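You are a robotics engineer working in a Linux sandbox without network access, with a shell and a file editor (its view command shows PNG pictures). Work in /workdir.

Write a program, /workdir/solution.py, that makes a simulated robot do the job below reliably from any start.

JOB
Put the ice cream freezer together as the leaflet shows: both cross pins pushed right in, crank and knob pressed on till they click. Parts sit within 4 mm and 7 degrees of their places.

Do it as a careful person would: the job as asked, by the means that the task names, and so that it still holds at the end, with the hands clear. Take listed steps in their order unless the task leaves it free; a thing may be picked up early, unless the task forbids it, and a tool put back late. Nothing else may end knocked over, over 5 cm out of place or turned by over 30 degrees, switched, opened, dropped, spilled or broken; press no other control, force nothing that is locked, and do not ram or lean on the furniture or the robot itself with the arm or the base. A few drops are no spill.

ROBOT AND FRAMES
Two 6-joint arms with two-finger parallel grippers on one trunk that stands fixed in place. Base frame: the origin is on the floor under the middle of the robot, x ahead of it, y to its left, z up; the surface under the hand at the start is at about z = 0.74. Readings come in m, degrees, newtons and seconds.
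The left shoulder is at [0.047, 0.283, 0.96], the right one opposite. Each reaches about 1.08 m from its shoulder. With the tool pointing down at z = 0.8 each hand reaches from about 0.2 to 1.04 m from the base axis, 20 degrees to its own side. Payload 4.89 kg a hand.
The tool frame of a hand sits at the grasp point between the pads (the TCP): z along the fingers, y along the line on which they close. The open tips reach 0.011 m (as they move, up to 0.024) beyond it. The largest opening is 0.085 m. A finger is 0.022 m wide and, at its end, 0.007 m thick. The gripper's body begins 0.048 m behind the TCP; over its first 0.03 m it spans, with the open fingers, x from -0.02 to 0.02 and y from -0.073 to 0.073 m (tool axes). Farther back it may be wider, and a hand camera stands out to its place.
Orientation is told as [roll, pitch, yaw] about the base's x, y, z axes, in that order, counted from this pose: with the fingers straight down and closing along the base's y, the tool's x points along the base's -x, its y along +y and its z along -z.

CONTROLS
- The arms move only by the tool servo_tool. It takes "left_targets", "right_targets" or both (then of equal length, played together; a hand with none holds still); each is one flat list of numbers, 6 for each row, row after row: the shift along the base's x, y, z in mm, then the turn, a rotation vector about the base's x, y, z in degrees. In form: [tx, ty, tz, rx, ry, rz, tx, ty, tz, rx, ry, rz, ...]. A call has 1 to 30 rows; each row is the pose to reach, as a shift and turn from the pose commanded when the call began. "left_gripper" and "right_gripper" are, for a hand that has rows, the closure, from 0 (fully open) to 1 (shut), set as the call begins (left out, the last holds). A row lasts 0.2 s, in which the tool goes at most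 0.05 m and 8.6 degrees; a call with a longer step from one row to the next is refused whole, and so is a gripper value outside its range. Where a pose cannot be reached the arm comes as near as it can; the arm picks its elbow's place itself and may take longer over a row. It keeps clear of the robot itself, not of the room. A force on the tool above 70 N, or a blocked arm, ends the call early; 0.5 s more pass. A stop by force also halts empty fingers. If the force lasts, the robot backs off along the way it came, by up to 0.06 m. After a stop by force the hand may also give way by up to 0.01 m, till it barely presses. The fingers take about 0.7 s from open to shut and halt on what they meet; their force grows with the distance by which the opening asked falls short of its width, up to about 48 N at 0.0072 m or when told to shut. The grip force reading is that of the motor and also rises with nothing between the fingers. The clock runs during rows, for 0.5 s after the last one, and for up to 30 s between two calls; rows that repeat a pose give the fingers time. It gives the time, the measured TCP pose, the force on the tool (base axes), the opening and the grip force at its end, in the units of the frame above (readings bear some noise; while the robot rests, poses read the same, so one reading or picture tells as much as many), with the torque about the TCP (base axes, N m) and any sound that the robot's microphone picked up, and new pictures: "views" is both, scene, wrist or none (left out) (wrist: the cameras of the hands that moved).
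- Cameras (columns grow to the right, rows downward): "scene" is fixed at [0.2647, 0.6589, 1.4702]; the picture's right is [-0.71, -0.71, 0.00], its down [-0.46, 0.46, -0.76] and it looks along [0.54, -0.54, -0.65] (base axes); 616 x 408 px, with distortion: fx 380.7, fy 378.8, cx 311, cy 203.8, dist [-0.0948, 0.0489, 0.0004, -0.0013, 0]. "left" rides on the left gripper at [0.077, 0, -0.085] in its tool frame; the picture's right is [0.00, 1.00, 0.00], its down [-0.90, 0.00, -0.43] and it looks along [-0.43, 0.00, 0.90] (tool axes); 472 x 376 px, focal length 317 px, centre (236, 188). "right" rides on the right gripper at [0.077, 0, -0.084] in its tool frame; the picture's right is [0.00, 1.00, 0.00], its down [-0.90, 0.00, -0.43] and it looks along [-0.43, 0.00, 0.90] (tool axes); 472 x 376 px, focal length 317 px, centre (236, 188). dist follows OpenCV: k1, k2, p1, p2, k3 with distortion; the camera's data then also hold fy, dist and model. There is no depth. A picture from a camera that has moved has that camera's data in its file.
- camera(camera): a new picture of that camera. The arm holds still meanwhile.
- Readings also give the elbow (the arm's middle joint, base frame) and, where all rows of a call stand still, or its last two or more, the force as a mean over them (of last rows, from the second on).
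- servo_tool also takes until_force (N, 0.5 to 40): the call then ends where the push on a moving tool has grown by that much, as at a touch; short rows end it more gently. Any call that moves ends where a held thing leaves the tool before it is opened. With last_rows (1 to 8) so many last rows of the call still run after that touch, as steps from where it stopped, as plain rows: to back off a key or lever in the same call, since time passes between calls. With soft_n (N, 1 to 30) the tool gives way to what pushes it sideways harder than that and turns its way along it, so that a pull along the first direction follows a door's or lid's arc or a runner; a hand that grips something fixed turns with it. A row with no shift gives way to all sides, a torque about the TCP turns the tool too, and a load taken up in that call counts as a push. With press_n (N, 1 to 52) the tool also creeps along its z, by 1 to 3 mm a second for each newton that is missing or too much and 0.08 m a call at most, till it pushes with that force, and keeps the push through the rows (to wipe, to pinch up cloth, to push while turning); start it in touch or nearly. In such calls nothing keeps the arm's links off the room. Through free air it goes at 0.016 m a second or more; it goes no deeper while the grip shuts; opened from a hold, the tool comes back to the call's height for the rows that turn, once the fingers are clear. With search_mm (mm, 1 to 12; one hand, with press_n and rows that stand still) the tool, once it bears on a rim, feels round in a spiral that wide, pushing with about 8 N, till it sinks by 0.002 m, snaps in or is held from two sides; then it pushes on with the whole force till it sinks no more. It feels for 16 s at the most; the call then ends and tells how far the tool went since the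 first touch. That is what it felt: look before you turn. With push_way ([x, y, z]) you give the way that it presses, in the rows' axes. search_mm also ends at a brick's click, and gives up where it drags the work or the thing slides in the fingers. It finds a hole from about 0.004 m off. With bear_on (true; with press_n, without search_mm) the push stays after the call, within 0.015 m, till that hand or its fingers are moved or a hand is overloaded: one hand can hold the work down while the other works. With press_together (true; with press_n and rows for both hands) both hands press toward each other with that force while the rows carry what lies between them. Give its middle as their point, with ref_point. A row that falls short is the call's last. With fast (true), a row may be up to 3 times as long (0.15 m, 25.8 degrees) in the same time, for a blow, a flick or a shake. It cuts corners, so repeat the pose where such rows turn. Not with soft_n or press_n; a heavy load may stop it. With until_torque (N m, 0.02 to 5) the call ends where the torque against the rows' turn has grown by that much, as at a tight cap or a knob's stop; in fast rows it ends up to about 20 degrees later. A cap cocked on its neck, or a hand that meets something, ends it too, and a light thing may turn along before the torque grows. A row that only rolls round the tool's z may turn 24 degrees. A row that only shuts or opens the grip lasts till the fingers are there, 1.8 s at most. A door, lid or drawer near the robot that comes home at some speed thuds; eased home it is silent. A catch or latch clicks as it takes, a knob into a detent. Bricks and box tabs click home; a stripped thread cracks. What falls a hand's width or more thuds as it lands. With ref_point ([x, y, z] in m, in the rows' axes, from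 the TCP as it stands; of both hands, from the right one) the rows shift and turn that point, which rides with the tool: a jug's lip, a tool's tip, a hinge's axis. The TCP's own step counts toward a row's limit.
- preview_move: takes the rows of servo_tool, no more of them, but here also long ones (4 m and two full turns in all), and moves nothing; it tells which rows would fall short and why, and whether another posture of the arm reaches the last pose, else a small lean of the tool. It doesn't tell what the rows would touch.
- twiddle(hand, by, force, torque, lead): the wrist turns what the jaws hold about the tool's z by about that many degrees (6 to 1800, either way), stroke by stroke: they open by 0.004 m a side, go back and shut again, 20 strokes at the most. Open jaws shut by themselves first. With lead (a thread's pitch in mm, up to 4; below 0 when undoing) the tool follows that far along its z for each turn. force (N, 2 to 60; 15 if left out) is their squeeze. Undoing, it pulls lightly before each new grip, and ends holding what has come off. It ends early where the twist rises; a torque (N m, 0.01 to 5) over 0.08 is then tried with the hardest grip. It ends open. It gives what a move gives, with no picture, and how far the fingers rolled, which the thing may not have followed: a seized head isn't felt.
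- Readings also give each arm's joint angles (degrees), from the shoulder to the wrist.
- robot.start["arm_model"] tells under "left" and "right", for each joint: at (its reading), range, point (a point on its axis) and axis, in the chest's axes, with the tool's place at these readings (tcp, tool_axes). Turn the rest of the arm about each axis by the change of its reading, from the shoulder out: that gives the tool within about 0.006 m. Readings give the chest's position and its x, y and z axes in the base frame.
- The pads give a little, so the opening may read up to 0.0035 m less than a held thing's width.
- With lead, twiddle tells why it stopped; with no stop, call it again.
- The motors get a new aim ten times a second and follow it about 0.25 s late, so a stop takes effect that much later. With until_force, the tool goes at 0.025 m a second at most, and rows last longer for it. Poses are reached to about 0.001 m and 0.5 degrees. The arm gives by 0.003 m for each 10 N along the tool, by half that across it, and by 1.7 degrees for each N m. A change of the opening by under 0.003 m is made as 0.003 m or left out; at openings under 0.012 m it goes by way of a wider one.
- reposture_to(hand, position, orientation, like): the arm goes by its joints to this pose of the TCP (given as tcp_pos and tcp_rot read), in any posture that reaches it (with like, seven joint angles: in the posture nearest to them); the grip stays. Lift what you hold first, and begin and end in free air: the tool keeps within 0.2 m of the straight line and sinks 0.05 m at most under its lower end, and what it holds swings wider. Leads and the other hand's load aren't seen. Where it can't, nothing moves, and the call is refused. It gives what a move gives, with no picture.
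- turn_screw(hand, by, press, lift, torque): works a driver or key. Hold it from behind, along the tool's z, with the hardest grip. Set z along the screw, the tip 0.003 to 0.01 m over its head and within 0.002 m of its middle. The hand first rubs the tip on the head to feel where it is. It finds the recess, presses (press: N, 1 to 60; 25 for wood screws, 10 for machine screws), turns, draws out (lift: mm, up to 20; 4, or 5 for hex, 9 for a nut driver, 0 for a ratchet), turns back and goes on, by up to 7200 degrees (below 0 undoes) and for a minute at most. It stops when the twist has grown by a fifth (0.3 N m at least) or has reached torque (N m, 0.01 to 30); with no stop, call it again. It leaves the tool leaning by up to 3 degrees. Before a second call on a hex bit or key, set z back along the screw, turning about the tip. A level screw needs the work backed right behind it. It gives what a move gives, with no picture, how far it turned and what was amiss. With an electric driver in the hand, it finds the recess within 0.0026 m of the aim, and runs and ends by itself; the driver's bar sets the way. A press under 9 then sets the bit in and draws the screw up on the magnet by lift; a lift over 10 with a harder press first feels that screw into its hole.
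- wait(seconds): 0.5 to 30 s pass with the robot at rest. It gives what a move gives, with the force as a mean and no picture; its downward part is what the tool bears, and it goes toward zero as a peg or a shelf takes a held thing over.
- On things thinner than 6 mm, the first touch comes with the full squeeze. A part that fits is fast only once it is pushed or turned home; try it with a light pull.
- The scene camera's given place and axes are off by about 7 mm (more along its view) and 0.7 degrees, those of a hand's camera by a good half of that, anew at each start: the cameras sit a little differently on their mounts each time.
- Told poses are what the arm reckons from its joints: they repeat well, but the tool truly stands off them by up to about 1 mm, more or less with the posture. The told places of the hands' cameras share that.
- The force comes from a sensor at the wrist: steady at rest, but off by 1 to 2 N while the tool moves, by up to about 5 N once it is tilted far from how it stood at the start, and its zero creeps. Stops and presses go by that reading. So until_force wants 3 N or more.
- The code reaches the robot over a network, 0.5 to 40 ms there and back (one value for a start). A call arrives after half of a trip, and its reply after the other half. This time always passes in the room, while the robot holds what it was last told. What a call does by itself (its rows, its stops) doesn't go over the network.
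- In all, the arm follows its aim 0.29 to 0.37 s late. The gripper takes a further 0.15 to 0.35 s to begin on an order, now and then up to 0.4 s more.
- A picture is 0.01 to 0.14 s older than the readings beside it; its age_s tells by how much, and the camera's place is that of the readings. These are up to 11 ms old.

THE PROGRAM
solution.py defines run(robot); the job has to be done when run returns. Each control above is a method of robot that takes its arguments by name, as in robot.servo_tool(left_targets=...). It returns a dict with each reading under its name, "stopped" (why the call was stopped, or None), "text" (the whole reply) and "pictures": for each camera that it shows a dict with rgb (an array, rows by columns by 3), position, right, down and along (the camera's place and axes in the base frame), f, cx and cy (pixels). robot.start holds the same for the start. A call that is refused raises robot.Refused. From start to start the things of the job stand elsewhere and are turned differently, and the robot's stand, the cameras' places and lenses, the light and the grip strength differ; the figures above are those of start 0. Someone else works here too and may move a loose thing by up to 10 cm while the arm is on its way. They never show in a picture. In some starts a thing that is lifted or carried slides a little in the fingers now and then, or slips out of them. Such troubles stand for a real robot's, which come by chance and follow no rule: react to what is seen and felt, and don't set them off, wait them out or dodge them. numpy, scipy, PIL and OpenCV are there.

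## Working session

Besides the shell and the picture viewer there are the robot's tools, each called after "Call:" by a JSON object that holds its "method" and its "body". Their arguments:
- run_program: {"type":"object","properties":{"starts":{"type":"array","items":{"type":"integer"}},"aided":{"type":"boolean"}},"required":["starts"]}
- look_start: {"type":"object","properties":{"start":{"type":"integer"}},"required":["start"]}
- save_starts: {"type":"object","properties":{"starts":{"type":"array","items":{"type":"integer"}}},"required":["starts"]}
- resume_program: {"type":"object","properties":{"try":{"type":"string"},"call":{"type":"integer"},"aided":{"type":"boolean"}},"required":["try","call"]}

Start 0 reads:
t: 0.0
left_tcp_pos: [0.5045, 0.244, 1.1365]
left_tcp_rot: [0.0, 0.0, 0.0]
left_wrist_force: [0.0, 0.0, 0.0]
left_torque: [0.0, 0.0, 0.0]
left_width: 0.0851
left_gripper_force: 0.0
left_joint angles: [5.3, -4.5, 0.0, 95.2, 90.7, 90.0, 5.3]
left_elbow: [0.026, 0.4159, 1.3841]
right_tcp_pos: [0.6647, -0.2021, 1.0495]
right_tcp_rot: [0.0, 0.0, 0.1]
right_wrist_force: [0.0, 0.0, 0.0]
right_torque: [0.0, 0.0, 0.0]
right_width: 0.0851
right_gripper_force: 0.1
right_joint angles: [7.8, 19.6, 0.0, 80.5, 100.2, 90.0, 7.7]
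right_elbow: [0.2, -0.394, 1.3601]
chest position: [-0.0001, 0.0001, 0.9601]
chest axes: [[1.0, 0.0, 0.0], [0.0, 1.0, 0.0], [0.0, 0.0, 1.0]]
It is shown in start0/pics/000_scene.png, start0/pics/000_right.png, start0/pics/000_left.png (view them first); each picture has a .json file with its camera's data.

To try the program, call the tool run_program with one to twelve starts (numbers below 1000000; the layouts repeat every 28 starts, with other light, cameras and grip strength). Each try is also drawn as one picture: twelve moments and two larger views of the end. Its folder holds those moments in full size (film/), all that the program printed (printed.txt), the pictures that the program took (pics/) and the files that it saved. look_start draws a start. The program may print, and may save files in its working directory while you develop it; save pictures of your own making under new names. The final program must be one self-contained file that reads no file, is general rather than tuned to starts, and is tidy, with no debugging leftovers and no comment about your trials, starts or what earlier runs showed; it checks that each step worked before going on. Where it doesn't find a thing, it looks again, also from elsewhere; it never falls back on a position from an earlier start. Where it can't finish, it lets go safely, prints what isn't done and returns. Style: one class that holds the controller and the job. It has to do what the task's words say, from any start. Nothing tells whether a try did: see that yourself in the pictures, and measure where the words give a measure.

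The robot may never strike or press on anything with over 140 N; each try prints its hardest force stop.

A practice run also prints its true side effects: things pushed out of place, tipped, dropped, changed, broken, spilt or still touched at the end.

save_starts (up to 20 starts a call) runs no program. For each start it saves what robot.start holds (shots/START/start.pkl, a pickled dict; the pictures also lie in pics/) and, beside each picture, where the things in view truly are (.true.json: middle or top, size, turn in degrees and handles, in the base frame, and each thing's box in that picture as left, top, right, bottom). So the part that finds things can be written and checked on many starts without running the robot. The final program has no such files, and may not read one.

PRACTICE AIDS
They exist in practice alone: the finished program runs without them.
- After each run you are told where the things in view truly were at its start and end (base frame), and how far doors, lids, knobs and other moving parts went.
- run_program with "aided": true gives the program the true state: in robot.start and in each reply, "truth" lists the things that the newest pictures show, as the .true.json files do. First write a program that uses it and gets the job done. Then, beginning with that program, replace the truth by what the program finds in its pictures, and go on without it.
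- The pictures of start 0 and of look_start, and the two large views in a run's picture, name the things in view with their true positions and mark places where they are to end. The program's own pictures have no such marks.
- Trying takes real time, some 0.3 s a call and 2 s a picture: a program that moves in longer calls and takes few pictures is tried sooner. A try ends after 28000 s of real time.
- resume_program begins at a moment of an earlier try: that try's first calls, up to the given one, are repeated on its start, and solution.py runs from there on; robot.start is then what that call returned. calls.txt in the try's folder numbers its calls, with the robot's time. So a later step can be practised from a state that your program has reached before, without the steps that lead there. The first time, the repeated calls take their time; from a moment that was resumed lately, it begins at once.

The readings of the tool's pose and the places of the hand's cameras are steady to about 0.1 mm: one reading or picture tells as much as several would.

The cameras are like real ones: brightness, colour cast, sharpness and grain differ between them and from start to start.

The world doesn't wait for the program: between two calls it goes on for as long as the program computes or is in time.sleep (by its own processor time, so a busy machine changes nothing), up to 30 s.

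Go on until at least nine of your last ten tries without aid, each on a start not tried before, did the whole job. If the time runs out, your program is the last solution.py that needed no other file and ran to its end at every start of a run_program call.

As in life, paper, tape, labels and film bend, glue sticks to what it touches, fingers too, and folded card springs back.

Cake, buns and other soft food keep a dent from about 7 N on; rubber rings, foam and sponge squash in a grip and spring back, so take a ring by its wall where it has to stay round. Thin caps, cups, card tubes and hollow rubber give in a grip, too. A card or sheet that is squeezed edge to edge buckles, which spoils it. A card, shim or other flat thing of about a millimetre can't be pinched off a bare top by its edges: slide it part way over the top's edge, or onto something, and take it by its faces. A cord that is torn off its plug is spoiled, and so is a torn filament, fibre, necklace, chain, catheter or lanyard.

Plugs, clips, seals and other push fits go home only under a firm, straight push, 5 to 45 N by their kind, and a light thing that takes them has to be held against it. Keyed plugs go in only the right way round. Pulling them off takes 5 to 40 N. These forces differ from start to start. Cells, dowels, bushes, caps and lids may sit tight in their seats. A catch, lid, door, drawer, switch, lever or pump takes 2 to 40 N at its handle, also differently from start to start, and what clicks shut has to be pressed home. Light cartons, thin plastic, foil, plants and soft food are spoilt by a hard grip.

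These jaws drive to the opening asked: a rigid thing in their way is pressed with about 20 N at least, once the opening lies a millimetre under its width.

```bash
cd /workdir; ls -laR . | head -50; cat start0/pics/*.json; nproc; python3 -V; pip list 2>/dev/null
```

```text
.:
total 16
drwxr-xr-x  4 agent agent 4096 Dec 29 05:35 .
drwxr-xr-x 22 root  root  4096 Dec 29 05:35 ..
drwxr-xr-x  2 agent agent 4096 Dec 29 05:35 pics
drwxr-xr-x  3 agent agent 4096 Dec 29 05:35 start0

./pics:
total 8
drwxr-xr-x 2 agent agent 4096 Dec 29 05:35 .
drwxr-xr-x 4 agent agent 4096 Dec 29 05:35 ..

./start0:
total 12
drwxr-xr-x 3 agent agent 4096 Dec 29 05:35 .
drwxr-xr-x 4 agent agent 4096 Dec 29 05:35 ..
drwxr-xr-x 2 agent agent 4096 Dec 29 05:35 pics

./start0/pics:
total 832
drwxr-xr-x 2 agent agent   4096 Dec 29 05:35 .
drwxr-xr-x 3 agent agent   4096 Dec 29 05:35 ..
-rw-r--r-- 1 agent agent    197 Jan  1  1970 000_left.json
-rw-r--r-- 1 agent agent 221116 Jan  1  1970 000_left.png
-rw-r--r-- 1 agent agent    197 Jan  1  1970 000_right.json
-rw-r--r-- 1 agent agent 261139 Jan  1  1970 000_right.png
-rw-r--r-- 1 agent agent    277 Jan  1  1970 000_scene.json
-rw-r--r-- 1 agent agent 346451 Jan  1  1970 000_scene.png
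{"position": [0.4272, 0.2439, 1.2212], "right": [-0.0001, 1.0, -0.0006], "down": [0.9026, 0.0004, 0.4304], "along": [0.4304, -0.0005, -0.9026], "f": 316.8, "cx": 236.0, "cy": 188.0, "age_s": 0.026}{"position": [0.5881, -0.2018, 1.1338], "right": [-0.001, 1.0, -0.0011], "down": [0.9025, 0.0014, 0.4306], "along": [0.4306, -0.0005, -0.9025], "f": 316.8, "cx": 236.0, "cy": 188.0, "age_s": 0.046}{"position": [0.2647, 0.6589, 1.4702], "right": [-0.7067, -0.7075, 0.0], "down": [-0.4619, 0.4613, -0.7575], "along": [0.536, -0.5353, -0.6528], "f": 380.7, "cx": 311.0, "cy": 203.8, "fy": 378.8, "dist": [-0.0948, 0.0489, 0.0004, -0.0013, 0], "model": "radial", "age_s": 0.025}2
Python 3.13.15
```

View /workdir/start0/pics/000_scene.png

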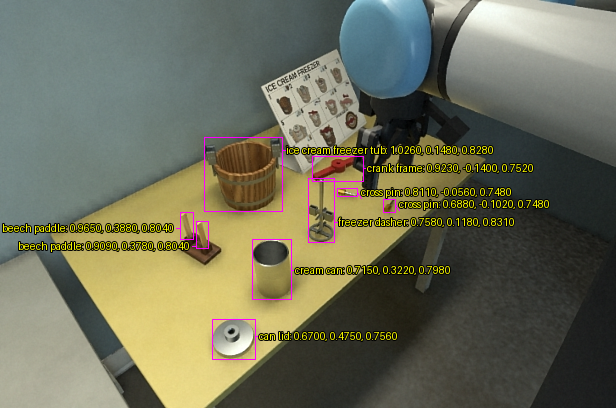

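View /workdir/start0/pics/000_right.png

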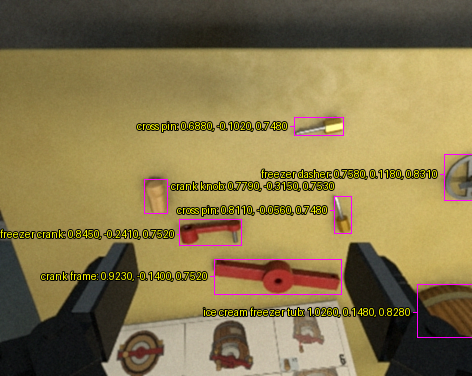

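View /workdir/start0/pics/000_left.png

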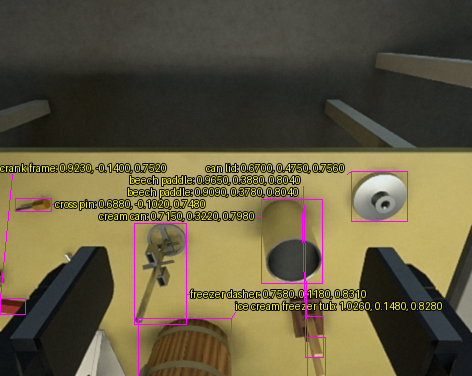

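Call:
{"method": "save_starts", "body": {"starts": [0,1,2,3,4,5,6,7,8,9,10,11,12,13,14,15,16,17,18,19]}}

```text
shots/0: start.pkl, pics/000_scene.true.json, pics/000_right.true.json, pics/000_left.true.json
shots/1: start.pkl, pics/000_scene.true.json, pics/000_right.true.json, pics/000_left.true.json
shots/2: start.pkl, pics/000_scene.true.json, pics/000_right.true.json, pics/000_left.true.json
shots/3: start.pkl, pics/000_scene.true.json, pics/000_right.true.json, pics/000_left.true.json
shots/4: start.pkl, pics/000_scene.true.json, pics/000_right.true.json, pics/000_left.true.json
shots/5: start.pkl, pics/000_scene.true.json, pics/000_right.true.json, pics/000_left.true.json
shots/6: start.pkl, pics/000_scene.true.json, pics/000_right.true.json, pics/000_left.true.json
shots/7: start.pkl, pics/000_scene.true.json, pics/000_right.true.json, pics/000_left.true.json
shots/8: start.pkl, pics/000_scene.true.json, pics/000_right.true.json, pics/000_left.true.json
shots/9: start.pkl, pics/000_scene.true.json, pics/000_right.true.json, pics/000_left.true.json
shots/10: start.pkl, pics/000_scene.true.json, pics/000_right.true.json, pics/000_left.true.json
shots/11: start.pkl, pics/000_scene.true.json, pics/000_right.true.json, pics/000_left.true.json
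shots/12: start.pkl, pics/000_scene.true.json, pics/000_right.true.json, pics/000_left.true.json
shots/13: start.pkl, pics/000_scene.true.json, pics/000_right.true.json, pics/000_left.true.json
shots/14: start.pkl, pics/000_scene.true.json, pics/000_right.true.json, pics/000_left.true.json
shots/15: start.pkl, pics/000_scene.true.json, pics/000_right.true.json, pics/000_left.true.json
shots/16: start.pkl, pics/000_scene.true.json, pics/000_right.true.json, pics/000_left.true.json
shots/17: start.pkl, pics/000_scene.true.json, pics/000_right.true.json, pics/000_left.true.json
shots/18: start.pkl, pics/000_scene.true.json, pics/000_right.true.json, pics/000_left.true.json
shots/19: start.pkl, pics/000_scene.true.json, pics/000_right.true.json, pics/000_left.true.json
```

Call:
{"method": "look_start", "body": {"start": 1}}

```text
t: 0.0
left_tcp_pos: [0.5911, 0.1556, 1.0596]
left_tcp_rot: [0.0, 0.0, 0.0]
left_wrist_force: [0.0, 0.0, 0.0]
left_torque: [0.0, 0.0, 0.0]
left_width: 0.0853
left_gripper_force: 0.1
left_joint angles: [13.4, 12.6, 0.0, 88.1, 100.8, 90.0, 13.5]
left_elbow: [0.1491, 0.392, 1.3751]
right_tcp_pos: [0.626, -0.3759, 1.127]
right_tcp_rot: [-0.1, 0.0, 0.0]
right_wrist_force: [0.0, 0.0, 0.0]
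right_torque: [0.0, 0.0, 0.0]
right_width: 0.0853
right_gripper_force: 0.0
right_joint angles: [-9.1, 8.1, 0.0, 83.6, 91.8, 90.1, -9.2]
right_elbow: [0.12, -0.4231, 1.381]
chest position: [0.0, 0.0, 0.9599]
chest axes: [[1.0, 0.0, 0.0], [0.0, 1.0, 0.0], [0.0, 0.0, 1.0]]
pictures: runs/002_start1/pics/000_scene.png, runs/002_start1/pics/000_right.png, runs/002_start1/pics/000_left.png
```

```bash
cd /workdir; for c in scene right left; do echo $c; cat shots/0/pics/000_$c.true.json; echo; done; python3 -c "
import pickle
d=pickle.load(open('shots/0/start.pkl','rb'))
for k,v in d.items():
    if k=='pictures':
        for c,p in v.items(): print(c,{a:(b if a!='rgb' else b.shape) for a,b in p.items()})
    else: print(k,repr(v))
"; python3 -c "
import numpy,scipy,cv2,PIL;print(numpy.__version__,scipy.__version__,cv2.__version__,PIL.__version__)"; python3 -c "import matplotlib"; python3 -c "import torch"; python3 -c "import sklearn"; free -g; which gcc g++ cc
```

```text
scene
{"time_s": 0.0, "things": [{"name": "ice cream freezer tub", "centre": [1.026, 0.148, 0.828], "size": [0.208, 0.175, 0.176], "yaw": 56.0, "tilt": 0, "foot_top_z": [0.74, 0.916], "box": [204, 137, 282, 211]}, {"name": "cream can", "centre": [0.715, 0.322, 0.798], "size": [0.078, 0.078, 0.116], "yaw": -132.0, "tilt": 0, "foot_top_z": [0.74, 0.856], "box": [252, 239, 291, 299]}, {"name": "freezer dasher", "centre": [0.758, 0.118, 0.831], "size": [0.068, 0.068, 0.182], "yaw": -166.0, "tilt": 0, "foot_top_z": [0.74, 0.922], "box": [308, 178, 334, 242]}, {"name": "beech paddle", "centre": [0.909, 0.378, 0.804], "size": [0.014, 0.006, 0.1], "yaw": -80.0, "tilt": 0, "foot_top_z": [0.754, 0.854], "box": [196, 221, 208, 248]}, {"name": "beech paddle", "centre": [0.965, 0.388, 0.804], "size": [0.014, 0.006, 0.1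], "yaw": -80.0, "tilt": 0, "foot_top_z": [0.754, 0.854], "box": [180, 212, 193, 239]}, {"name": "can lid", "centre": [0.67, 0.475, 0.756], "size": [0.085, 0.085, 0.032], "yaw": 10.0, "tilt": 0, "foot_top_z": [0.74, 0.772], "box": [212, 319, 255, 359]}, {"name": "crank frame", "centre": [0.923, -0.14, 0.752], "size": [0.198, 0.046, 0.024], "yaw": -99.0, "tilt": 0, "foot_top_z": [0.74, 0.764], "box": [312, 156, 363, 181]}, {"name": "cross pin", "centre": [0.688, -0.102, 0.748], "size": [0.017, 0.058, 0.017], "yaw": -168.0, "tilt": 0, "foot_top_z": [0.74, 0.757], "box": [383, 199, 395, 212]}, {"name": "cross pin", "centre": [0.811, -0.056, 0.748], "size": [0.017, 0.058, 0.017], "yaw": 111.0, "tilt": 0, "foot_top_z": [0.74, 0.757], "box": [337, 188, 357, 196]}, {"name": "freezer crank", "centre": [0.845, -0.241, 0.752], "size": [0.09, 0.026, 0.033], "yaw": 97.0, "tilt": 87, "foot_top_z": [0.738, 0.767]}, {"name": "crank knob", "centre": [0.779, -0.315, 0.753], "size": [0.028, 0.028, 0.045], "yaw": 3.0, "tilt": 84, "foot_top_z": [0.737, 0.769]}]}
right
{"time_s": 0.0, "things": [{"name": "ice cream freezer tub", "centre": [1.026, 0.148, 0.828], "size": [0.208, 0.175, 0.176], "yaw": 56.0, "tilt": 0, "foot_top_z": [0.74, 0.916], "box": [417, 284, 472, 337]}, {"name": "cream can", "centre": [0.715, 0.322, 0.798], "size": [0.078, 0.078, 0.116], "yaw": -132.0, "tilt": 0, "foot_top_z": [0.74, 0.856]}, {"name": "freezer dasher", "centre": [0.758, 0.118, 0.831], "size": [0.068, 0.068, 0.182], "yaw": -166.0, "tilt": 0, "foot_top_z": [0.74, 0.922], "box": [444, 154, 472, 200]}, {"name": "beech paddle", "centre": [0.909, 0.378, 0.804], "size": [0.014, 0.006, 0.1], "yaw": -80.0, "tilt": 0, "foot_top_z": [0.754, 0.854]}, {"name": "beech paddle", "centre": [0.965, 0.388, 0.804], "size": [0.014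, 0.006, 0.1], "yaw": -80.0, "tilt": 0, "foot_top_z": [0.754, 0.854]}, {"name": "can lid", "centre": [0.67, 0.475, 0.756], "size": [0.085, 0.085, 0.032], "yaw": 10.0, "tilt": 0, "foot_top_z": [0.74, 0.772]}, {"name": "crank frame", "centre": [0.923, -0.14, 0.752], "size": [0.198, 0.046, 0.024], "yaw": -99.0, "tilt": 0, "foot_top_z": [0.74, 0.764], "box": [214, 259, 341, 294]}, {"name": "cross pin", "centre": [0.688, -0.102, 0.748], "size": [0.017, 0.058, 0.017], "yaw": -168.0, "tilt": 0, "foot_top_z": [0.74, 0.757], "box": [294, 117, 343, 135]}, {"name": "cross pin", "centre": [0.811, -0.056, 0.748], "size": [0.017, 0.058, 0.017], "yaw": 111.0, "tilt": 0, "foot_top_z": [0.74, 0.757], "box": [334, 196, 351, 233]}, {"name": "freezer crank", "centre": [0.845, -0.241, 0.752], "size": [0.09, 0.026, 0.033], "yaw": 97.0, "tilt": 87, "foot_top_z": [0.738, 0.767], "box": [179, 219, 241, 245]}, {"name": "crank knob", "centre": [0.779, -0.315, 0.753], "size": [0.028, 0.028, 0.045], "yaw": 3.0, "tilt": 84, "foot_top_z": [0.737, 0.769], "box": [144, 179, 167, 213]}]}
left
{"time_s": 0.0, "things": [{"name": "ice cream freezer tub", "centre": [1.026, 0.148, 0.828], "size": [0.208, 0.175, 0.176], "yaw": 56.0, "tilt": 0, "foot_top_z": [0.74, 0.916], "box": [138, 318, 231, 376]}, {"name": "cream can", "centre": [0.715, 0.322, 0.798], "size": [0.078, 0.078, 0.116], "yaw": -132.0, "tilt": 0, "foot_top_z": [0.74, 0.856], "box": [261, 199, 322, 283]}, {"name": "freezer dasher", "centre": [0.758, 0.118, 0.831], "size": [0.068, 0.068, 0.182], "yaw": -166.0, "tilt": 0, "foot_top_z": [0.74, 0.922], "box": [134, 223, 186, 324]}, {"name": "beech paddle", "centre": [0.909, 0.378, 0.804], "size": [0.014, 0.006, 0.1], "yaw": -80.0, "tilt": 0, "foot_top_z": [0.754, 0.854], "box": [305, 316, 323, 357]},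 {"name": "beech paddle", "centre": [0.965, 0.388, 0.804], "size": [0.014, 0.006, 0.1], "yaw": -80.0, "tilt": 0, "foot_top_z": [0.754, 0.854], "box": [307, 337, 325, 376]}, {"name": "can lid", "centre": [0.67, 0.475, 0.756], "size": [0.085, 0.085, 0.032], "yaw": 10.0, "tilt": 0, "foot_top_z": [0.74, 0.772], "box": [351, 171, 407, 221]}, {"name": "crank frame", "centre": [0.923, -0.14, 0.752], "size": [0.198, 0.046, 0.024], "yaw": -99.0, "tilt": 0, "foot_top_z": [0.74, 0.764], "box": [0, 298, 25, 314]}, {"name": "cross pin", "centre": [0.688, -0.102, 0.748], "size": [0.017, 0.058, 0.017], "yaw": -168.0, "tilt": 0, "foot_top_z": [0.74, 0.757], "box": [15, 198, 51, 211]}, {"name": "cross pin", "centre": [0.811, -0.056, 0.748], "size": [0.017, 0.058, 0.017], "yaw": 111.0, "tilt": 0, "foot_top_z": [0.74, 0.757]}, {"name": "freezer crank", "centre": [0.845, -0.241, 0.752], "size": [0.09, 0.026, 0.033], "yaw": 97.0, "tilt": 87, "foot_top_z": [0.738, 0.767]}, {"name": "crank knob", "centre": [0.779, -0.315, 0.753], "size": [0.028, 0.028, 0.045], "yaw": 3.0, "tilt": 84, "foot_top_z": [0.737, 0.769]}]}
stopped None
text 't: 0.0\nleft_tcp_pos: [0.5045, 0.244, 1.1365]\nleft_tcp_rot: [0.0, 0.0, 0.0]\nleft_wrist_force: [0.0, 0.0, 0.0]\nleft_torque: [0.0, 0.0, 0.0]\nleft_width: 0.0851\nleft_gripper_force: 0.0\nleft_joint angles: [5.3, -4.5, 0.0, 95.2, 90.7, 90.0, 5.3]\nleft_elbow: [0.026, 0.4159, 1.3841]\nright_tcp_pos: [0.6647, -0.2021, 1.0495]\nright_tcp_rot: [0.0, 0.0, 0.1]\nright_wrist_force: [0.0, 0.0, 0.0]\nright_torque: [0.0, 0.0, 0.0]\nright_width: 0.0851\nright_gripper_force: 0.1\nright_joint angles: [7.8, 19.6, 0.0, 80.5, 100.2, 90.0, 7.7]\nright_elbow: [0.2, -0.394, 1.3601]\nchest position: [-0.0001, 0.0001, 0.9601]\nchest axes: [[1.0, 0.0, 0.0], [0.0, 1.0, 0.0], [0.0, 0.0,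 1.0]]'
t 0.0
left_tcp_pos [0.5045, 0.244, 1.1365]
left_tcp_rot [0.0, 0.0, 0.0]
left_wrist_force [0.0, 0.0, 0.0]
left_torque [0.0, 0.0, 0.0]
left_width 0.0851
left_gripper_force 0.0
left_joint angles [5.3, -4.5, 0.0, 95.2, 90.7, 90.0, 5.3]
left_elbow [0.026, 0.4159, 1.3841]
right_tcp_pos [0.6647, -0.2021, 1.0495]
right_tcp_rot [0.0, 0.0, 0.1]
right_wrist_force [0.0, 0.0, 0.0]
right_torque [0.0, 0.0, 0.0]
right_width 0.0851
right_gripper_force 0.1
right_joint angles [7.8, 19.6, 0.0, 80.5, 100.2, 90.0, 7.7]
right_elbow [0.2, -0.394, 1.3601]
chest position [-0.0001, 0.0001, 0.9601]
chest axes [[1.0, 0.0, 0.0], [0.0, 1.0, 0.0], [0.0, 0.0, 1.0]]
scene {'position': array([0.2647, 0.6589, 1.4702]), 'right': array([-0.7067, -0.7075,  0.    ]), 'down': array([-0.4619,  0.4613, -0.7575]), 'along': array([ 0.536 , -0.5353, -0.6528]), 'f': 380.7, 'cx': 311.0, 'cy': 203.8, 'fy': 378.8, 'dist': array([-0.0948,  0.0489,  0.0004, -0.0013,  0.    ]), 'model': 'radial', 'age_s': 0.025, 'rgb': (408, 616, 3)}
right {'position': array([ 0.5881, -0.2018,  1.1338]), 'right': array([-0.001 ,  1.    , -0.0011]), 'down': array([0.9025, 0.0014, 0.4306]), 'along': array([ 4.306e-01, -5.000e-04, -9.025e-01]), 'f': 316.8, 'cx': 236.0, 'cy': 188.0, 'age_s': 0.046, 'rgb': (376, 472, 3)}
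left {'position': array([0.4272, 0.2439, 1.2212]), 'right': array([-1.e-04,  1.e+00, -6.e-04]), 'down': array([9.026e-01, 4.000e-04, 4.304e-01]), 'along': array([ 4.304e-01, -5.000e-04, -9.026e-01]), 'f': 316.8, 'cx': 236.0, 'cy': 188.0, 'age_s': 0.026, 'rgb': (376, 472, 3)}
arm_model {'left': {'at': [5.3, -4.47, 0.0, 95.18, 90.73, 89.99, 5.31], 'range': [[-170.0, 170.0], [-95.0, 112.0], [0.0, 0.0], [2.0, 164.0], [-66.0, 273.0], [-170.0, 170.0], [-175.0, 175.0]], 'point': [[0.06, 0.42, 0.0], [0.0473, 0.2826, 0.0], [0.0473, 0.2826, 0.0], [0.0264, 0.4161, 0.4237], [0.4167, 0.3799, 0.4188], [0.4049, 0.2534, 0.4188], [0.5045, 0.2442, 0.3189]], 'axis': [[0.0, 0.0, -1.0], [0.0924, 0.9957, 0.0], [0.0, 0.0, 0.0], [0.0924, 0.9957, 0.0], [-0.0924, -0.9957, 0.0], [0.9957, -0.0924, 0.0004], [-0.0003, 0.0002, 1.0]], 'slides': [False, False, False, False, False, False, False], 'tcp': [0.5046, 0.2441, 0.1768], 'tool_axes': [[-1.0, -0.0002, -0.0003], [-0.0002, 1.0, -0.0002], [0.0003, -0.0002, -1.0]]}, 'right': {'at': [7.79, 19.6, 0.0, 80.53, 100.17, 90.04, 7.72], 'range': [[-170.0, 170.0], [-95.0, 112.0], [0.0, 0.0], [2.0, 164.0], [-66.0, 273.0], [-170.0, 170.0], [-175.0, 175.0]], 'point': [[0.06, -0.42, 0.0], [0.0413, -0.2833, 0.0], [0.0413, -0.2833, 0.0], [0.2003, -0.3938, 0.4004], [0.5826, -0.3415, 0.3314], [0.5654, -0.2156, 0.3314], [0.6646, -0.2021, 0.2315]], 'axis': [[0.0, 0.0, 1.0], [-0.1355, 0.9908, 0.0], [0.0, 0.0, 0.0], [-0.1355, 0.9908, 0.0], [0.1355, -0.9908, 0.0], [-0.9908, -0.1355, -0.0008], [0.0008, -0.0005, -1.0]], 'slides': [False, False, False, False, False, False, False], 'tcp': [0.6647, -0.2022, 0.0895], 'tool_axes': [[-1.0, -0.0011, -0.0008], [-0.0011, 1.0, -0.0005], [0.0008, -0.0005, -1.0]]}}
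2.3.5 1.16.1 4.12.0 12.3.0
               total        used        free      shared  buff/cache   available
Mem:               3           0           3           0           0           3
Swap:              0           0           0Traceback (most recent call last):
  File "<string>", line 1, in <module>
    import matplotlib
ModuleNotFoundError: No module named 'matplotlib'
Traceback (most recent call last):
  File "<string>", line 1, in <module>
    import torch
ModuleNotFoundError: No module named 'torch'
Traceback (most recent call last):
  File "<string>", line 1, in <module>
    import sklearn
ModuleNotFoundError: No module named 'sklearn'
which: no gcc in (/usr/local/sbin:/usr/local/bin:/usr/sbin:/usr/bin:/sbin:/bin)
which: no g++ in (/usr/local/sbin:/usr/local/bin:/usr/sbin:/usr/bin:/sbin:/bin)
which: no cc in (/usr/local/sbin:/usr/local/bin:/usr/sbin:/usr/bin:/sbin:/bin)
```

View /workdir/runs/002_start1/pics/000_scene.png

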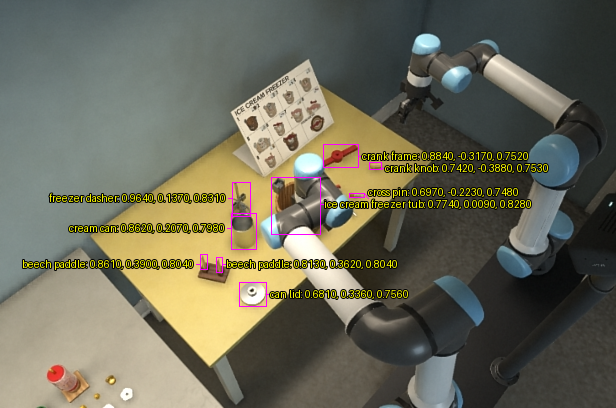

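Call:
{"method": "save_starts", "body": {"starts": [20,21,22,23,24,25,26,27]}}

```text
shots/20: start.pkl, pics/000_scene.true.json, pics/000_right.true.json, pics/000_left.true.json
shots/21: start.pkl, pics/000_scene.true.json, pics/000_right.true.json, pics/000_left.true.json
shots/22: start.pkl, pics/000_scene.true.json, pics/000_right.true.json, pics/000_left.true.json
shots/23: start.pkl, pics/000_scene.true.json, pics/000_right.true.json, pics/000_left.true.json
shots/24: start.pkl, pics/000_scene.true.json, pics/000_right.true.json, pics/000_left.true.json
shots/25: start.pkl, pics/000_scene.true.json, pics/000_right.true.json, pics/000_left.true.json
shots/26: start.pkl, pics/000_scene.true.json, pics/000_right.true.json, pics/000_left.true.json
shots/27: start.pkl, pics/000_scene.true.json, pics/000_right.true.json, pics/000_left.true.json
```

```bash
cd /workdir; mkdir -p dev; cat > dev/tab.py <<'E'
import json,pickle,numpy as np
from PIL import Image
for s in range(28):
    T={}
    for c in ['scene','right','left']:
        for t in json.load(open(f'shots/{s}/pics/000_{c}.true.json'))['things']:
            T[(t['name'],tuple(t['centre']))]=t
    d=pickle.load(open(f'shots/{s}/start.pkl','rb'))
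    print('---',s,d['left_tcp_pos'],d['right_tcp_pos'],d['pictures']['scene']['position'],d['pictures']['scene']['f'],d['pictures']['left']['f'],d['pictures']['left']['rgb'].shape,d['chest position'])
    print('   '+' | '.join(f"{t['name'].split()[-1]} {t['centre'][0]:.2f},{t['centre'][1]:.2f},{t['centre'][2]:.3f} y{t['yaw']:.0f}"+(f" t{t['tilt']}" if t['tilt'] else '') for t in T.values()))
    if s==0: S={k[0]:t['size'] for k,t in T.items()}
    for k,t in T.items():
        if S.get(k[0])!=t['size']: print('    SIZE',k[0],t['size'])
for k in range(3):
    ims=[Image.open(f'shots/{s}/pics/000_scene.png') for s in range(k*9,min(28,k*9+9))]
    M=Image.new('RGB',(616*3,408*3))
    for i,im in enumerate(ims): M.paste(im,((i%3)*616,(i//3)*408))
    M.save(f'dev/m{k}.png')
E
python3 dev/tab.py
```

```text
--- 0 [0.5045, 0.244, 1.1365] [0.6647, -0.2021, 1.0495] [0.2647 0.6589 1.4702] 380.7 316.8 (376, 472, 3) [-0.0001, 0.0001, 0.9601]
   tub 1.03,0.15,0.828 y56 | can 0.71,0.32,0.798 y-132 | dasher 0.76,0.12,0.831 y-166 | paddle 0.91,0.38,0.804 y-80 | paddle 0.96,0.39,0.804 y-80 | lid 0.67,0.47,0.756 y10 | frame 0.92,-0.14,0.752 y-99 | pin 0.69,-0.10,0.748 y-168 | pin 0.81,-0.06,0.748 y111 | crank 0.84,-0.24,0.752 y97 t87 | knob 0.78,-0.32,0.753 y3 t84
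--- 1 [0.5911, 0.1556, 1.0596] [0.626, -0.3759, 1.127] [0.039  0.7229 2.3113] 499.1 316.8 (376, 472, 3) [0.0, 0.0, 0.9599]
   tub 0.77,0.01,0.828 y12 | can 0.86,0.21,0.798 y177 | dasher 0.96,0.14,0.831 y101 | paddle 0.81,0.36,0.804 y-59 | paddle 0.86,0.39,0.804 y-59 | lid 0.68,0.34,0.756 y-36 | frame 0.88,-0.32,0.752 y-102 | pin 0.66,-0.15,0.748 y80 | pin 0.70,-0.22,0.748 y127 | crank 0.78,-0.16,0.752 y-109 t87 | knob 0.74,-0.39,0.753 y-130 t84
--- 2 [0.5229, 0.2007, 1.0981] [0.6209, -0.3502, 1.0537] [0.5655 0.6823 1.6028] 377.8 316.8 (376, 472, 3) [0.0001, -0.0, 0.9601]
   tub 0.78,-0.04,0.828 y5 | can 0.69,0.14,0.798 y-18 | dasher 0.99,0.06,0.831 y-3 | paddle 0.83,0.33,0.804 y-84 | paddle 0.89,0.34,0.804 y-84 | lid 0.72,0.35,0.756 y112 | frame 0.85,-0.39,0.752 y7 | pin 0.74,-0.18,0.748 y-64 | pin 0.64,-0.20,0.748 y61 | crank 0.87,-0.27,0.756 y-109 | knob 0.67,-0.33,0.753 y172 t84
--- 3 [0.5424, 0.1417, 1.1294] [0.621, -0.3857, 1.1038] [ 0.5806 -0.3522  1.8496] 453.6 316.8 (376, 472, 3) [-0.0, 0.0001, 0.96]
   tub 0.93,0.03,0.828 y-4 | can 0.70,0.29,0.798 y78 | dasher 0.73,0.10,0.831 y29 | paddle 0.86,0.32,0.804 y-79 | paddle 0.91,0.33,0.804 y-79 | lid 0.94,0.20,0.756 y-74 | frame 0.94,-0.38,0.752 y69 | pin 0.68,-0.09,0.748 y-163 | pin 0.79,-0.26,0.748 y-93 | crank 0.93,-0.20,0.752 y140 t87 | knob 0.72,-0.35,0.753 y-76 t84
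--- 4 [0.7064, 0.3689, 1.0339] [0.497, -0.2593, 1.0824] [ 0.5097 -0.7205  1.4667] 413.3 316.8 (376, 472, 3) [-0.0, -0.0, 0.96]
   tub 0.76,0.04,0.828 y91 | can 0.72,0.25,0.798 y1 | dasher 0.93,0.23,0.831 y160 | paddle 0.92,0.35,0.804 y-82 | paddle 0.97,0.36,0.804 y-82 | lid 0.76,0.45,0.756 y64 | frame 0.86,-0.33,0.752 y83 | pin 0.74,-0.11,0.748 y-88 | pin 0.75,-0.17,0.748 y169 | crank 0.83,-0.16,0.752 y138 t87 | knob 0.69,-0.28,0.753 y-84 t84 | holder 0.95,0.36,0.758 y-82
    SIZE paddle holder [0.06, 0.1, 0.036]
--- 5 [0.5499, 0.2513, 1.0699] [0.6576, -0.2942, 1.0613] [0.5657 0.715  1.5604] 349.5 316.8 (376, 472, 3) [-0.0, -0.0002, 0.9601]
   tub 0.76,-0.01,0.828 y-128 | can 0.73,0.20,0.798 y116 | dasher 0.96,0.20,0.831 y70 | paddle 0.90,0.33,0.804 y-102 | paddle 0.95,0.32,0.804 y-102 | lid 0.73,0.43,0.756 y-33 | frame 0.91,-0.32,0.752 y102 | pin 0.66,-0.19,0.748 y122 | pin 0.75,-0.26,0.748 y-109 | crank 0.83,-0.20,0.756 y-93 | knob 0.76,-0.36,0.753 y153 t84
--- 6 [0.5223, 0.2028, 1.089] [0.6429, -0.3178, 1.0827] [0.4613 0.415  1.691 ] 371.5 316.8 (376, 472, 3) [-0.0, -0.0001, 0.9602]
   tub 0.84,0.05,0.828 y16 | can 0.77,0.23,0.798 y11 | dasher 1.00,0.30,0.831 y-149 | paddle 0.84,0.34,0.804 y-99 | paddle 0.90,0.33,0.804 y-99 | lid 0.71,0.35,0.756 y-74 | frame 0.82,-0.40,0.752 y-84 | pin 0.69,-0.13,0.748 y-138 | pin 0.75,-0.29,0.748 y4 | crank 0.80,-0.18,0.752 y122 t87 | knob 0.70,-0.36,0.753 y-103 t84
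--- 7 [0.553, 0.0919, 1.0804] [0.4733, -0.3935, 1.0547] [ 0.4387 -0.6984  1.7344] 354.5 316.8 (376, 472, 3) [0.0001, -0.0, 0.96]
   tub 0.84,-0.11,0.828 y77 | can 0.63,-0.03,0.798 y153 | dasher 0.87,0.09,0.831 y-98 | paddle 0.88,0.24,0.804 y-95 | paddle 0.94,0.23,0.804 y-95 | lid 0.69,0.19,0.756 y-133 | frame 0.69,-0.56,0.752 y-71 | pin 0.69,-0.18,0.748 y168 | pin 0.71,-0.29,0.748 y31 | crank 0.72,-0.40,0.752 y2 t87 | knob 0.63,-0.42,0.753 y40 t84
--- 8 [0.6433, 0.3509, 1.0595] [0.5717, -0.2186, 1.0521] [ 0.5801 -0.4713  1.741 ] 416.9 316.8 (376, 472, 3) [0.0, -0.0001, 0.96]
   tub 0.86,0.05,0.828 y-82 | can 0.73,0.28,0.798 y-5 | dasher 0.87,0.30,0.831 y-8 | paddle 0.95,0.40,0.804 y-102 | paddle 1.01,0.39,0.804 y-102 | lid 0.78,0.52,0.756 y-112 | frame 0.73,-0.23,0.752 y-178 | pin 0.66,0.02,0.748 y25 | pin 0.72,-0.15,0.748 y-31 | crank 0.86,-0.13,0.752 y2 t87 | knob 0.83,-0.34,0.753 y-20 t84
--- 9 [0.582, 0.2808, 1.0539] [0.5739, -0.2157, 1.0697] [0.2892 1.5008 1.7902] 499.1 316.8 (376, 472, 3) [0.0, 0.0, 0.9601]
   tub 0.83,-0.00,0.828 y178 | can 0.77,0.27,0.798 y5 | dasher 0.87,0.16,0.831 y154 | paddle 0.87,0.30,0.804 y-118 | paddle 0.92,0.27,0.804 y-118 | lid 0.77,0.47,0.756 y-152 | frame 0.93,-0.21,0.752 y-83 | pin 0.66,-0.05,0.748 y12 | pin 0.68,-0.12,0.748 y108 | crank 0.81,-0.21,0.756 y-105 | knob 0.69,-0.23,0.753 y120 t84 | holder 0.89,0.28,0.758 y-118
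    SIZE paddle holder [0.06, 0.1, 0.036]
--- 10 [0.6821, 0.417, 1.0735] [0.5437, -0.1351, 1.1081] [ 0.1729 -0.8441  2.3116] 499.1 316.8 (376, 472, 3) [0.0001, 0.0, 0.96]
   tub 0.78,0.10,0.828 y40 | can 1.00,0.14,0.798 y-92 | dasher 0.98,0.34,0.831 y-156 | paddle 0.82,0.46,0.804 y-95 | paddle 0.88,0.46,0.804 y-95 | lid 0.70,0.50,0.756 y94 | frame 0.92,-0.17,0.752 y-92 | pin 0.76,-0.09,0.748 y87 | pin 0.67,-0.10,0.748 y-82 | crank 0.85,-0.12,0.752 y-89 t87 | knob 0.72,-0.29,0.753 y67 t84 | holder 0.85,0.46,0.758 y-95
    SIZE paddle holder [0.06, 0.1, 0.036]
--- 11 [0.5139, 0.2246, 1.1076] [0.5293, -0.1835, 1.1335] [ 0.645  -0.7001  1.548 ] 328.9 316.8 (376, 472, 3) [0.0001, -0.0001, 0.9599]
   tub 0.92,0.17,0.828 y162 | can 0.71,0.17,0.798 y145 | dasher 1.00,0.37,0.831 y119 | paddle 0.76,0.38,0.804 y-77 | paddle 0.82,0.39,0.804 y-77 | lid 0.81,0.51,0.756 y160 | frame 0.79,-0.37,0.752 y158 | pin 0.73,0.03,0.748 y84 | pin 0.73,-0.05,0.748 y-93 | crank 0.79,-0.13,0.752 y156 t87 | knob 0.70,-0.23,0.762 y-62
--- 12 [0.5676, 0.2265, 1.0385] [0.4825, -0.2837, 1.1066] [ 0.5813 -0.5901  1.7098] 390.8 316.8 (376, 472, 3) [-0.0001, -0.0001, 0.9601]
   tub 0.96,0.07,0.828 y105 | can 0.70,0.04,0.798 y81 | dasher 0.78,-0.07,0.831 y-51 | paddle 0.90,0.33,0.804 y-75 | paddle 0.95,0.34,0.804 y-75 | lid 0.77,0.19,0.756 y-81 | frame 0.80,-0.36,0.752 y-7 | pin 0.79,0.00,0.748 y95 | pin 0.74,-0.28,0.748 y91 | crank 0.85,-0.23,0.752 y-33 t87 | knob 0.66,-0.36,0.753 y27 t84
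--- 13 [0.5907, 0.1245, 1.0926] [0.5834, -0.2632, 1.0349] [ 0.6254 -0.7773  1.6141] 380.8 316.8 (376, 472, 3) [-0.0002, 0.0001, 0.9599]
   tub 0.86,-0.07,0.828 y3 | can 0.64,0.08,0.798 y32 | dasher 0.89,0.34,0.831 y-51 | paddle 0.83,0.09,0.804 y-57 | paddle 0.88,0.12,0.804 y-57 | lid 0.73,0.32,0.756 y-84 | frame 0.89,-0.38,0.752 y-101 | pin 0.69,-0.14,0.748 y-150 | pin 0.73,-0.24,0.748 y136 | crank 0.82,-0.28,0.756 y-91 | knob 0.75,-0.37,0.753 y-39 t84 | holder 0.86,0.10,0.758 y-57
    SIZE paddle holder [0.06, 0.1, 0.036]
--- 14 [0.6448, 0.3101, 1.0538] [0.5952, -0.1678, 1.0735] [0.0845 0.7811 1.9506] 499.1 316.8 (376, 472, 3) [-0.0, -0.0001, 0.9599]
   tub 0.78,0.07,0.828 y-179 | can 0.69,0.23,0.798 y-113 | dasher 0.75,0.51,0.831 y117 | paddle 0.88,0.38,0.804 y-99 | paddle 0.94,0.37,0.804 y-99 | lid 0.94,0.23,0.756 y-12 | frame 0.88,-0.19,0.752 y-93 | pin 0.69,-0.07,0.748 y100 | pin 0.69,-0.15,0.748 y-63 | crank 0.76,-0.24,0.752 y-51 t87 | knob 0.67,-0.30,0.753 y168 t84 | holder 0.91,0.38,0.758 y-99
    SIZE paddle holder [0.06, 0.1, 0.036]
--- 15 [0.536, 0.1633, 1.1225] [0.5177, -0.2989, 1.0983] [ 0.6204 -0.8353  1.5241] 427.9 316.8 (376, 472, 3) [-0.0, -0.0, 0.9602]
   tub 0.84,0.02,0.828 y-85 | can 0.72,0.21,0.798 y-89 | dasher 1.00,0.11,0.831 y-154 | paddle 0.85,0.31,0.804 y-112 | paddle 0.91,0.29,0.804 y-112 | lid 0.68,0.35,0.756 y-178 | frame 0.91,-0.30,0.752 y67 | pin 0.67,-0.02,0.748 y-122 | pin 0.66,-0.19,0.748 y99 | crank 0.78,-0.15,0.752 y167 t87 | knob 0.77,-0.29,0.762 y-97
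--- 16 [0.6401, 0.266, 1.0376] [0.5638, -0.322, 1.0804] [ 0.5122 -0.4984  1.6621] 479.0 316.8 (376, 472, 3) [0.0001, -0.0, 0.9601]
   tub 0.74,0.07,0.828 y-58 | can 0.68,0.26,0.798 y18 | dasher 0.94,0.08,0.831 y-91 | paddle 0.80,0.29,0.804 y-67 | paddle 0.85,0.32,0.804 y-67 | lid 0.66,0.49,0.756 y70 | frame 0.93,-0.18,0.752 y89 | pin 0.68,-0.18,0.748 y14 | pin 0.75,-0.19,0.748 y169 | crank 0.85,-0.17,0.752 y76 t87 | knob 0.78,-0.30,0.753 y-26 t84 | holder 0.82,0.30,0.758 y-67
    SIZE paddle holder [0.06, 0.1, 0.036]
--- 17 [0.5255, 0.1956, 1.1272] [0.5658, -0.2126, 1.0558] [ 0.602  -0.5243  1.6978] 409.7 316.8 (376, 472, 3) [0.0001, 0.0001, 0.9599]
   tub 0.75,0.14,0.828 y149 | can 0.73,0.35,0.798 y72 | dasher 0.68,-0.09,0.831 y-20 | paddle 0.84,0.37,0.804 y-90 | paddle 0.89,0.37,0.804 y-90 | lid 0.99,0.15,0.756 y-21 | frame 0.87,-0.11,0.752 y171 | pin 0.82,-0.04,0.748 y-77 | pin 0.68,-0.26,0.748 y-163 | crank 0.79,-0.29,0.752 y12 t87 | knob 0.86,-0.39,0.753 y-105 t84
--- 18 [0.5363, 0.1612, 1.1203] [0.6695, -0.3654, 1.0825] [ 0.2133 -0.6671  1.3853] 499.1 316.8 (376, 472, 3) [-0.0, -0.0001, 0.9599]
   tub 0.78,-0.03,0.828 y175 | can 0.68,0.17,0.798 y21 | dasher 0.83,0.22,0.831 y-148 | paddle 0.95,0.25,0.804 y-87 | paddle 1.00,0.25,0.804 y-87 | lid 0.73,0.33,0.756 y-5 | frame 0.82,-0.40,0.752 y124 | pin 0.70,-0.17,0.748 y-86 | pin 0.71,-0.24,0.748 y-171 | crank 0.84,-0.18,0.752 y-24 t87 | knob 0.69,-0.36,0.753 y61 t84
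--- 19 [0.5936, 0.3112, 1.1053] [0.5831, -0.2631, 1.1184] [ 0.6087 -1.053   1.668 ] 455.2 316.8 (376, 472, 3) [-0.0001, 0.0002, 0.96]
   tub 0.88,0.11,0.828 y-2 | can 0.67,0.00,0.798 y-34 | dasher 0.91,0.52,0.831 y35 | paddle 0.94,0.33,0.804 y-97 | paddle 1.00,0.32,0.804 y-97 | lid 0.70,0.15,0.756 y104 | frame 0.84,-0.39,0.752 y-153 | pin 0.70,-0.11,0.748 y-54 | pin 0.83,-0.22,0.748 y104 | crank 0.84,-0.10,0.756 y-64 | knob 0.65,-0.28,0.753 y89 t84
--- 20 [0.3936, 0.6042, 1.085] [0.6054, -0.3472, 1.055] [ 0.7286 -0.8168  1.5827] 442.4 316.8 (376, 472, 3) [0.0, 0.0001, 0.9601]
   tub 0.84,0.00,0.828 y-113 | can 0.69,0.24,0.798 y-137 | dasher 0.87,0.20,0.831 y-32 | paddle 0.95,0.31,0.804 y-63 | paddle 1.00,0.33,0.804 y-63 | lid 0.70,0.39,0.756 y-122 | frame 0.92,-0.29,0.752 y-86 | pin 0.68,-0.07,0.748 y-176 | pin 0.66,-0.15,0.748 y-79 | crank 0.83,-0.26,0.752 y-86 t87 | knob 0.66,-0.29,0.753 y17 t84
--- 21 [0.5271, 0.1926, 1.0689] [0.6112, -0.3021, 1.1151] [0.4406 0.644  1.7191] 354.7 316.8 (376, 472, 3) [0.0001, -0.0002, 0.9602]
   tub 0.84,0.06,0.828 y-68 | can 0.87,0.30,0.798 y-33 | dasher 0.99,0.28,0.831 y-122 | paddle 0.81,0.40,0.804 y-84 | paddle 0.86,0.41,0.804 y-84 | lid 0.75,0.56,0.756 y45 | frame 0.93,-0.28,0.752 y-14 | pin 0.67,-0.08,0.748 y-88 | pin 0.67,-0.14,0.748 y-115 | crank 0.81,-0.16,0.752 y135 t87 | knob 0.74,-0.30,0.753 y88 t84
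--- 22 [0.626, 0.2173, 1.056] [0.6288, -0.3646, 1.0892] [ 0.586  -0.1524  1.8404] 436.8 316.8 (376, 472, 3) [-0.0001, 0.0, 0.9601]
   tub 0.79,-0.02,0.828 y-161 | can 0.68,0.18,0.798 y-156 | dasher 1.00,0.14,0.831 y59 | paddle 0.83,0.31,0.804 y-62 | paddle 0.88,0.33,0.804 y-62 | lid 1.05,0.27,0.756 y84 | frame 0.90,-0.39,0.752 y4 | pin 0.77,-0.29,0.748 y-170 | pin 0.78,-0.21,0.748 y163 | crank 0.88,-0.22,0.756 y-125 | knob 0.70,-0.23,0.753 y102 t84 | holder 0.85,0.32,0.758 y-62
    SIZE paddle holder [0.06, 0.1, 0.036]
--- 23 [0.4053, 0.5849, 1.0879] [0.57, -0.2517, 1.0736] [0.3716 0.7733 1.6582] 481.5 316.8 (376, 472, 3) [-0.0001, 0.0001, 0.9599]
   tub 0.84,-0.03,0.828 y-85 | can 0.74,0.18,0.798 y-176 | dasher 0.90,0.15,0.831 y-117 | paddle 0.81,0.29,0.804 y-87 | paddle 0.87,0.29,0.804 y-87 | lid 0.68,0.34,0.756 y160 | frame 0.92,-0.27,0.752 y-89 | pin 0.70,-0.02,0.748 y168 | pin 0.75,-0.24,0.748 y-13 | crank 0.82,-0.27,0.752 y97 t87 | knob 0.74,-0.40,0.753 y72 t84
--- 24 [0.6052, 0.2637, 1.0677] [0.6429, -0.354, 1.0685] [0.4147 0.7805 1.431 ] 425.3 316.8 (376, 472, 3) [0.0001, -0.0, 0.9599]
   tub 0.83,0.04,0.828 y-89 | can 0.78,0.23,0.798 y15 | dasher 0.96,0.24,0.831 y83 | paddle 0.83,0.36,0.804 y-65 | paddle 0.88,0.38,0.804 y-65 | lid 0.72,0.40,0.756 y-176 | frame 0.93,-0.26,0.752 y110 | pin 0.65,-0.14,0.748 y163 | pin 0.70,-0.26,0.748 y-70 | crank 0.78,-0.16,0.752 y176 t87 | knob 0.78,-0.42,0.753 y42 t84 | holder 0.86,0.37,0.758 y-65
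    SIZE paddle holder [0.06, 0.1, 0.036]
--- 25 [0.5362, 0.1621, 1.1019] [0.5415, -0.3675, 1.1148] [ 0.5903 -0.9452  1.4126] 377.8 316.8 (376, 472, 3) [-0.0001, -0.0001, 0.9599]
   tub 0.80,-0.06,0.828 y-94 | can 1.05,0.13,0.798 y-22 | dasher 0.77,0.11,0.831 y-159 | paddle 0.88,0.26,0.804 y-89 | paddle 0.94,0.26,0.804 y-89 | lid 0.70,0.31,0.756 y-61 | frame 0.87,-0.50,0.752 y75 | pin 0.69,-0.23,0.748 y96 | pin 0.69,-0.29,0.748 y-15 | crank 0.79,-0.27,0.752 y-132 t87 | knob 0.76,-0.35,0.753 y-9 t84
--- 26 [0.5369, 0.1612, 1.0773] [0.4967, -0.2596, 1.1188] [ 0.5462 -0.6473  1.6301] 411.6 316.8 (376, 472, 3) [0.0, -0.0003, 0.9598]
   tub 0.86,-0.02,0.828 y-101 | can 0.68,0.03,0.798 y31 | dasher 0.95,0.16,0.831 y90 | paddle 0.89,0.28,0.804 y-81 | paddle 0.94,0.29,0.804 y-81 | lid 0.79,0.34,0.756 y11 | frame 0.93,-0.34,0.752 y-84 | pin 0.63,-0.12,0.748 y142 | pin 0.79,-0.27,0.748 y-102 | crank 0.78,-0.37,0.752 y-45 t87 | knob 0.68,-0.25,0.753 y-61 t84
--- 27 [0.544, 0.1357, 1.0844] [0.5103, -0.2307, 1.1339] [ 0.2778 -1.0255  1.6344] 499.1 316.8 (376, 472, 3) [-0.0001, 0.0001, 0.9601]
   tub 0.83,-0.03,0.828 y-91 | can 0.67,0.03,0.798 y-152 | dasher 0.81,0.22,0.831 y136 | paddle 0.87,0.36,0.804 y-88 | paddle 0.92,0.36,0.804 y-88 | lid 0.69,0.28,0.756 y55 | frame 0.82,-0.39,0.752 y-82 | pin 0.68,-0.19,0.748 y78 | pin 0.72,-0.28,0.748 y-133 | crank 0.89,-0.21,0.752 y-173 t87 | knob 0.65,-0.34,0.753 y118 t84
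```

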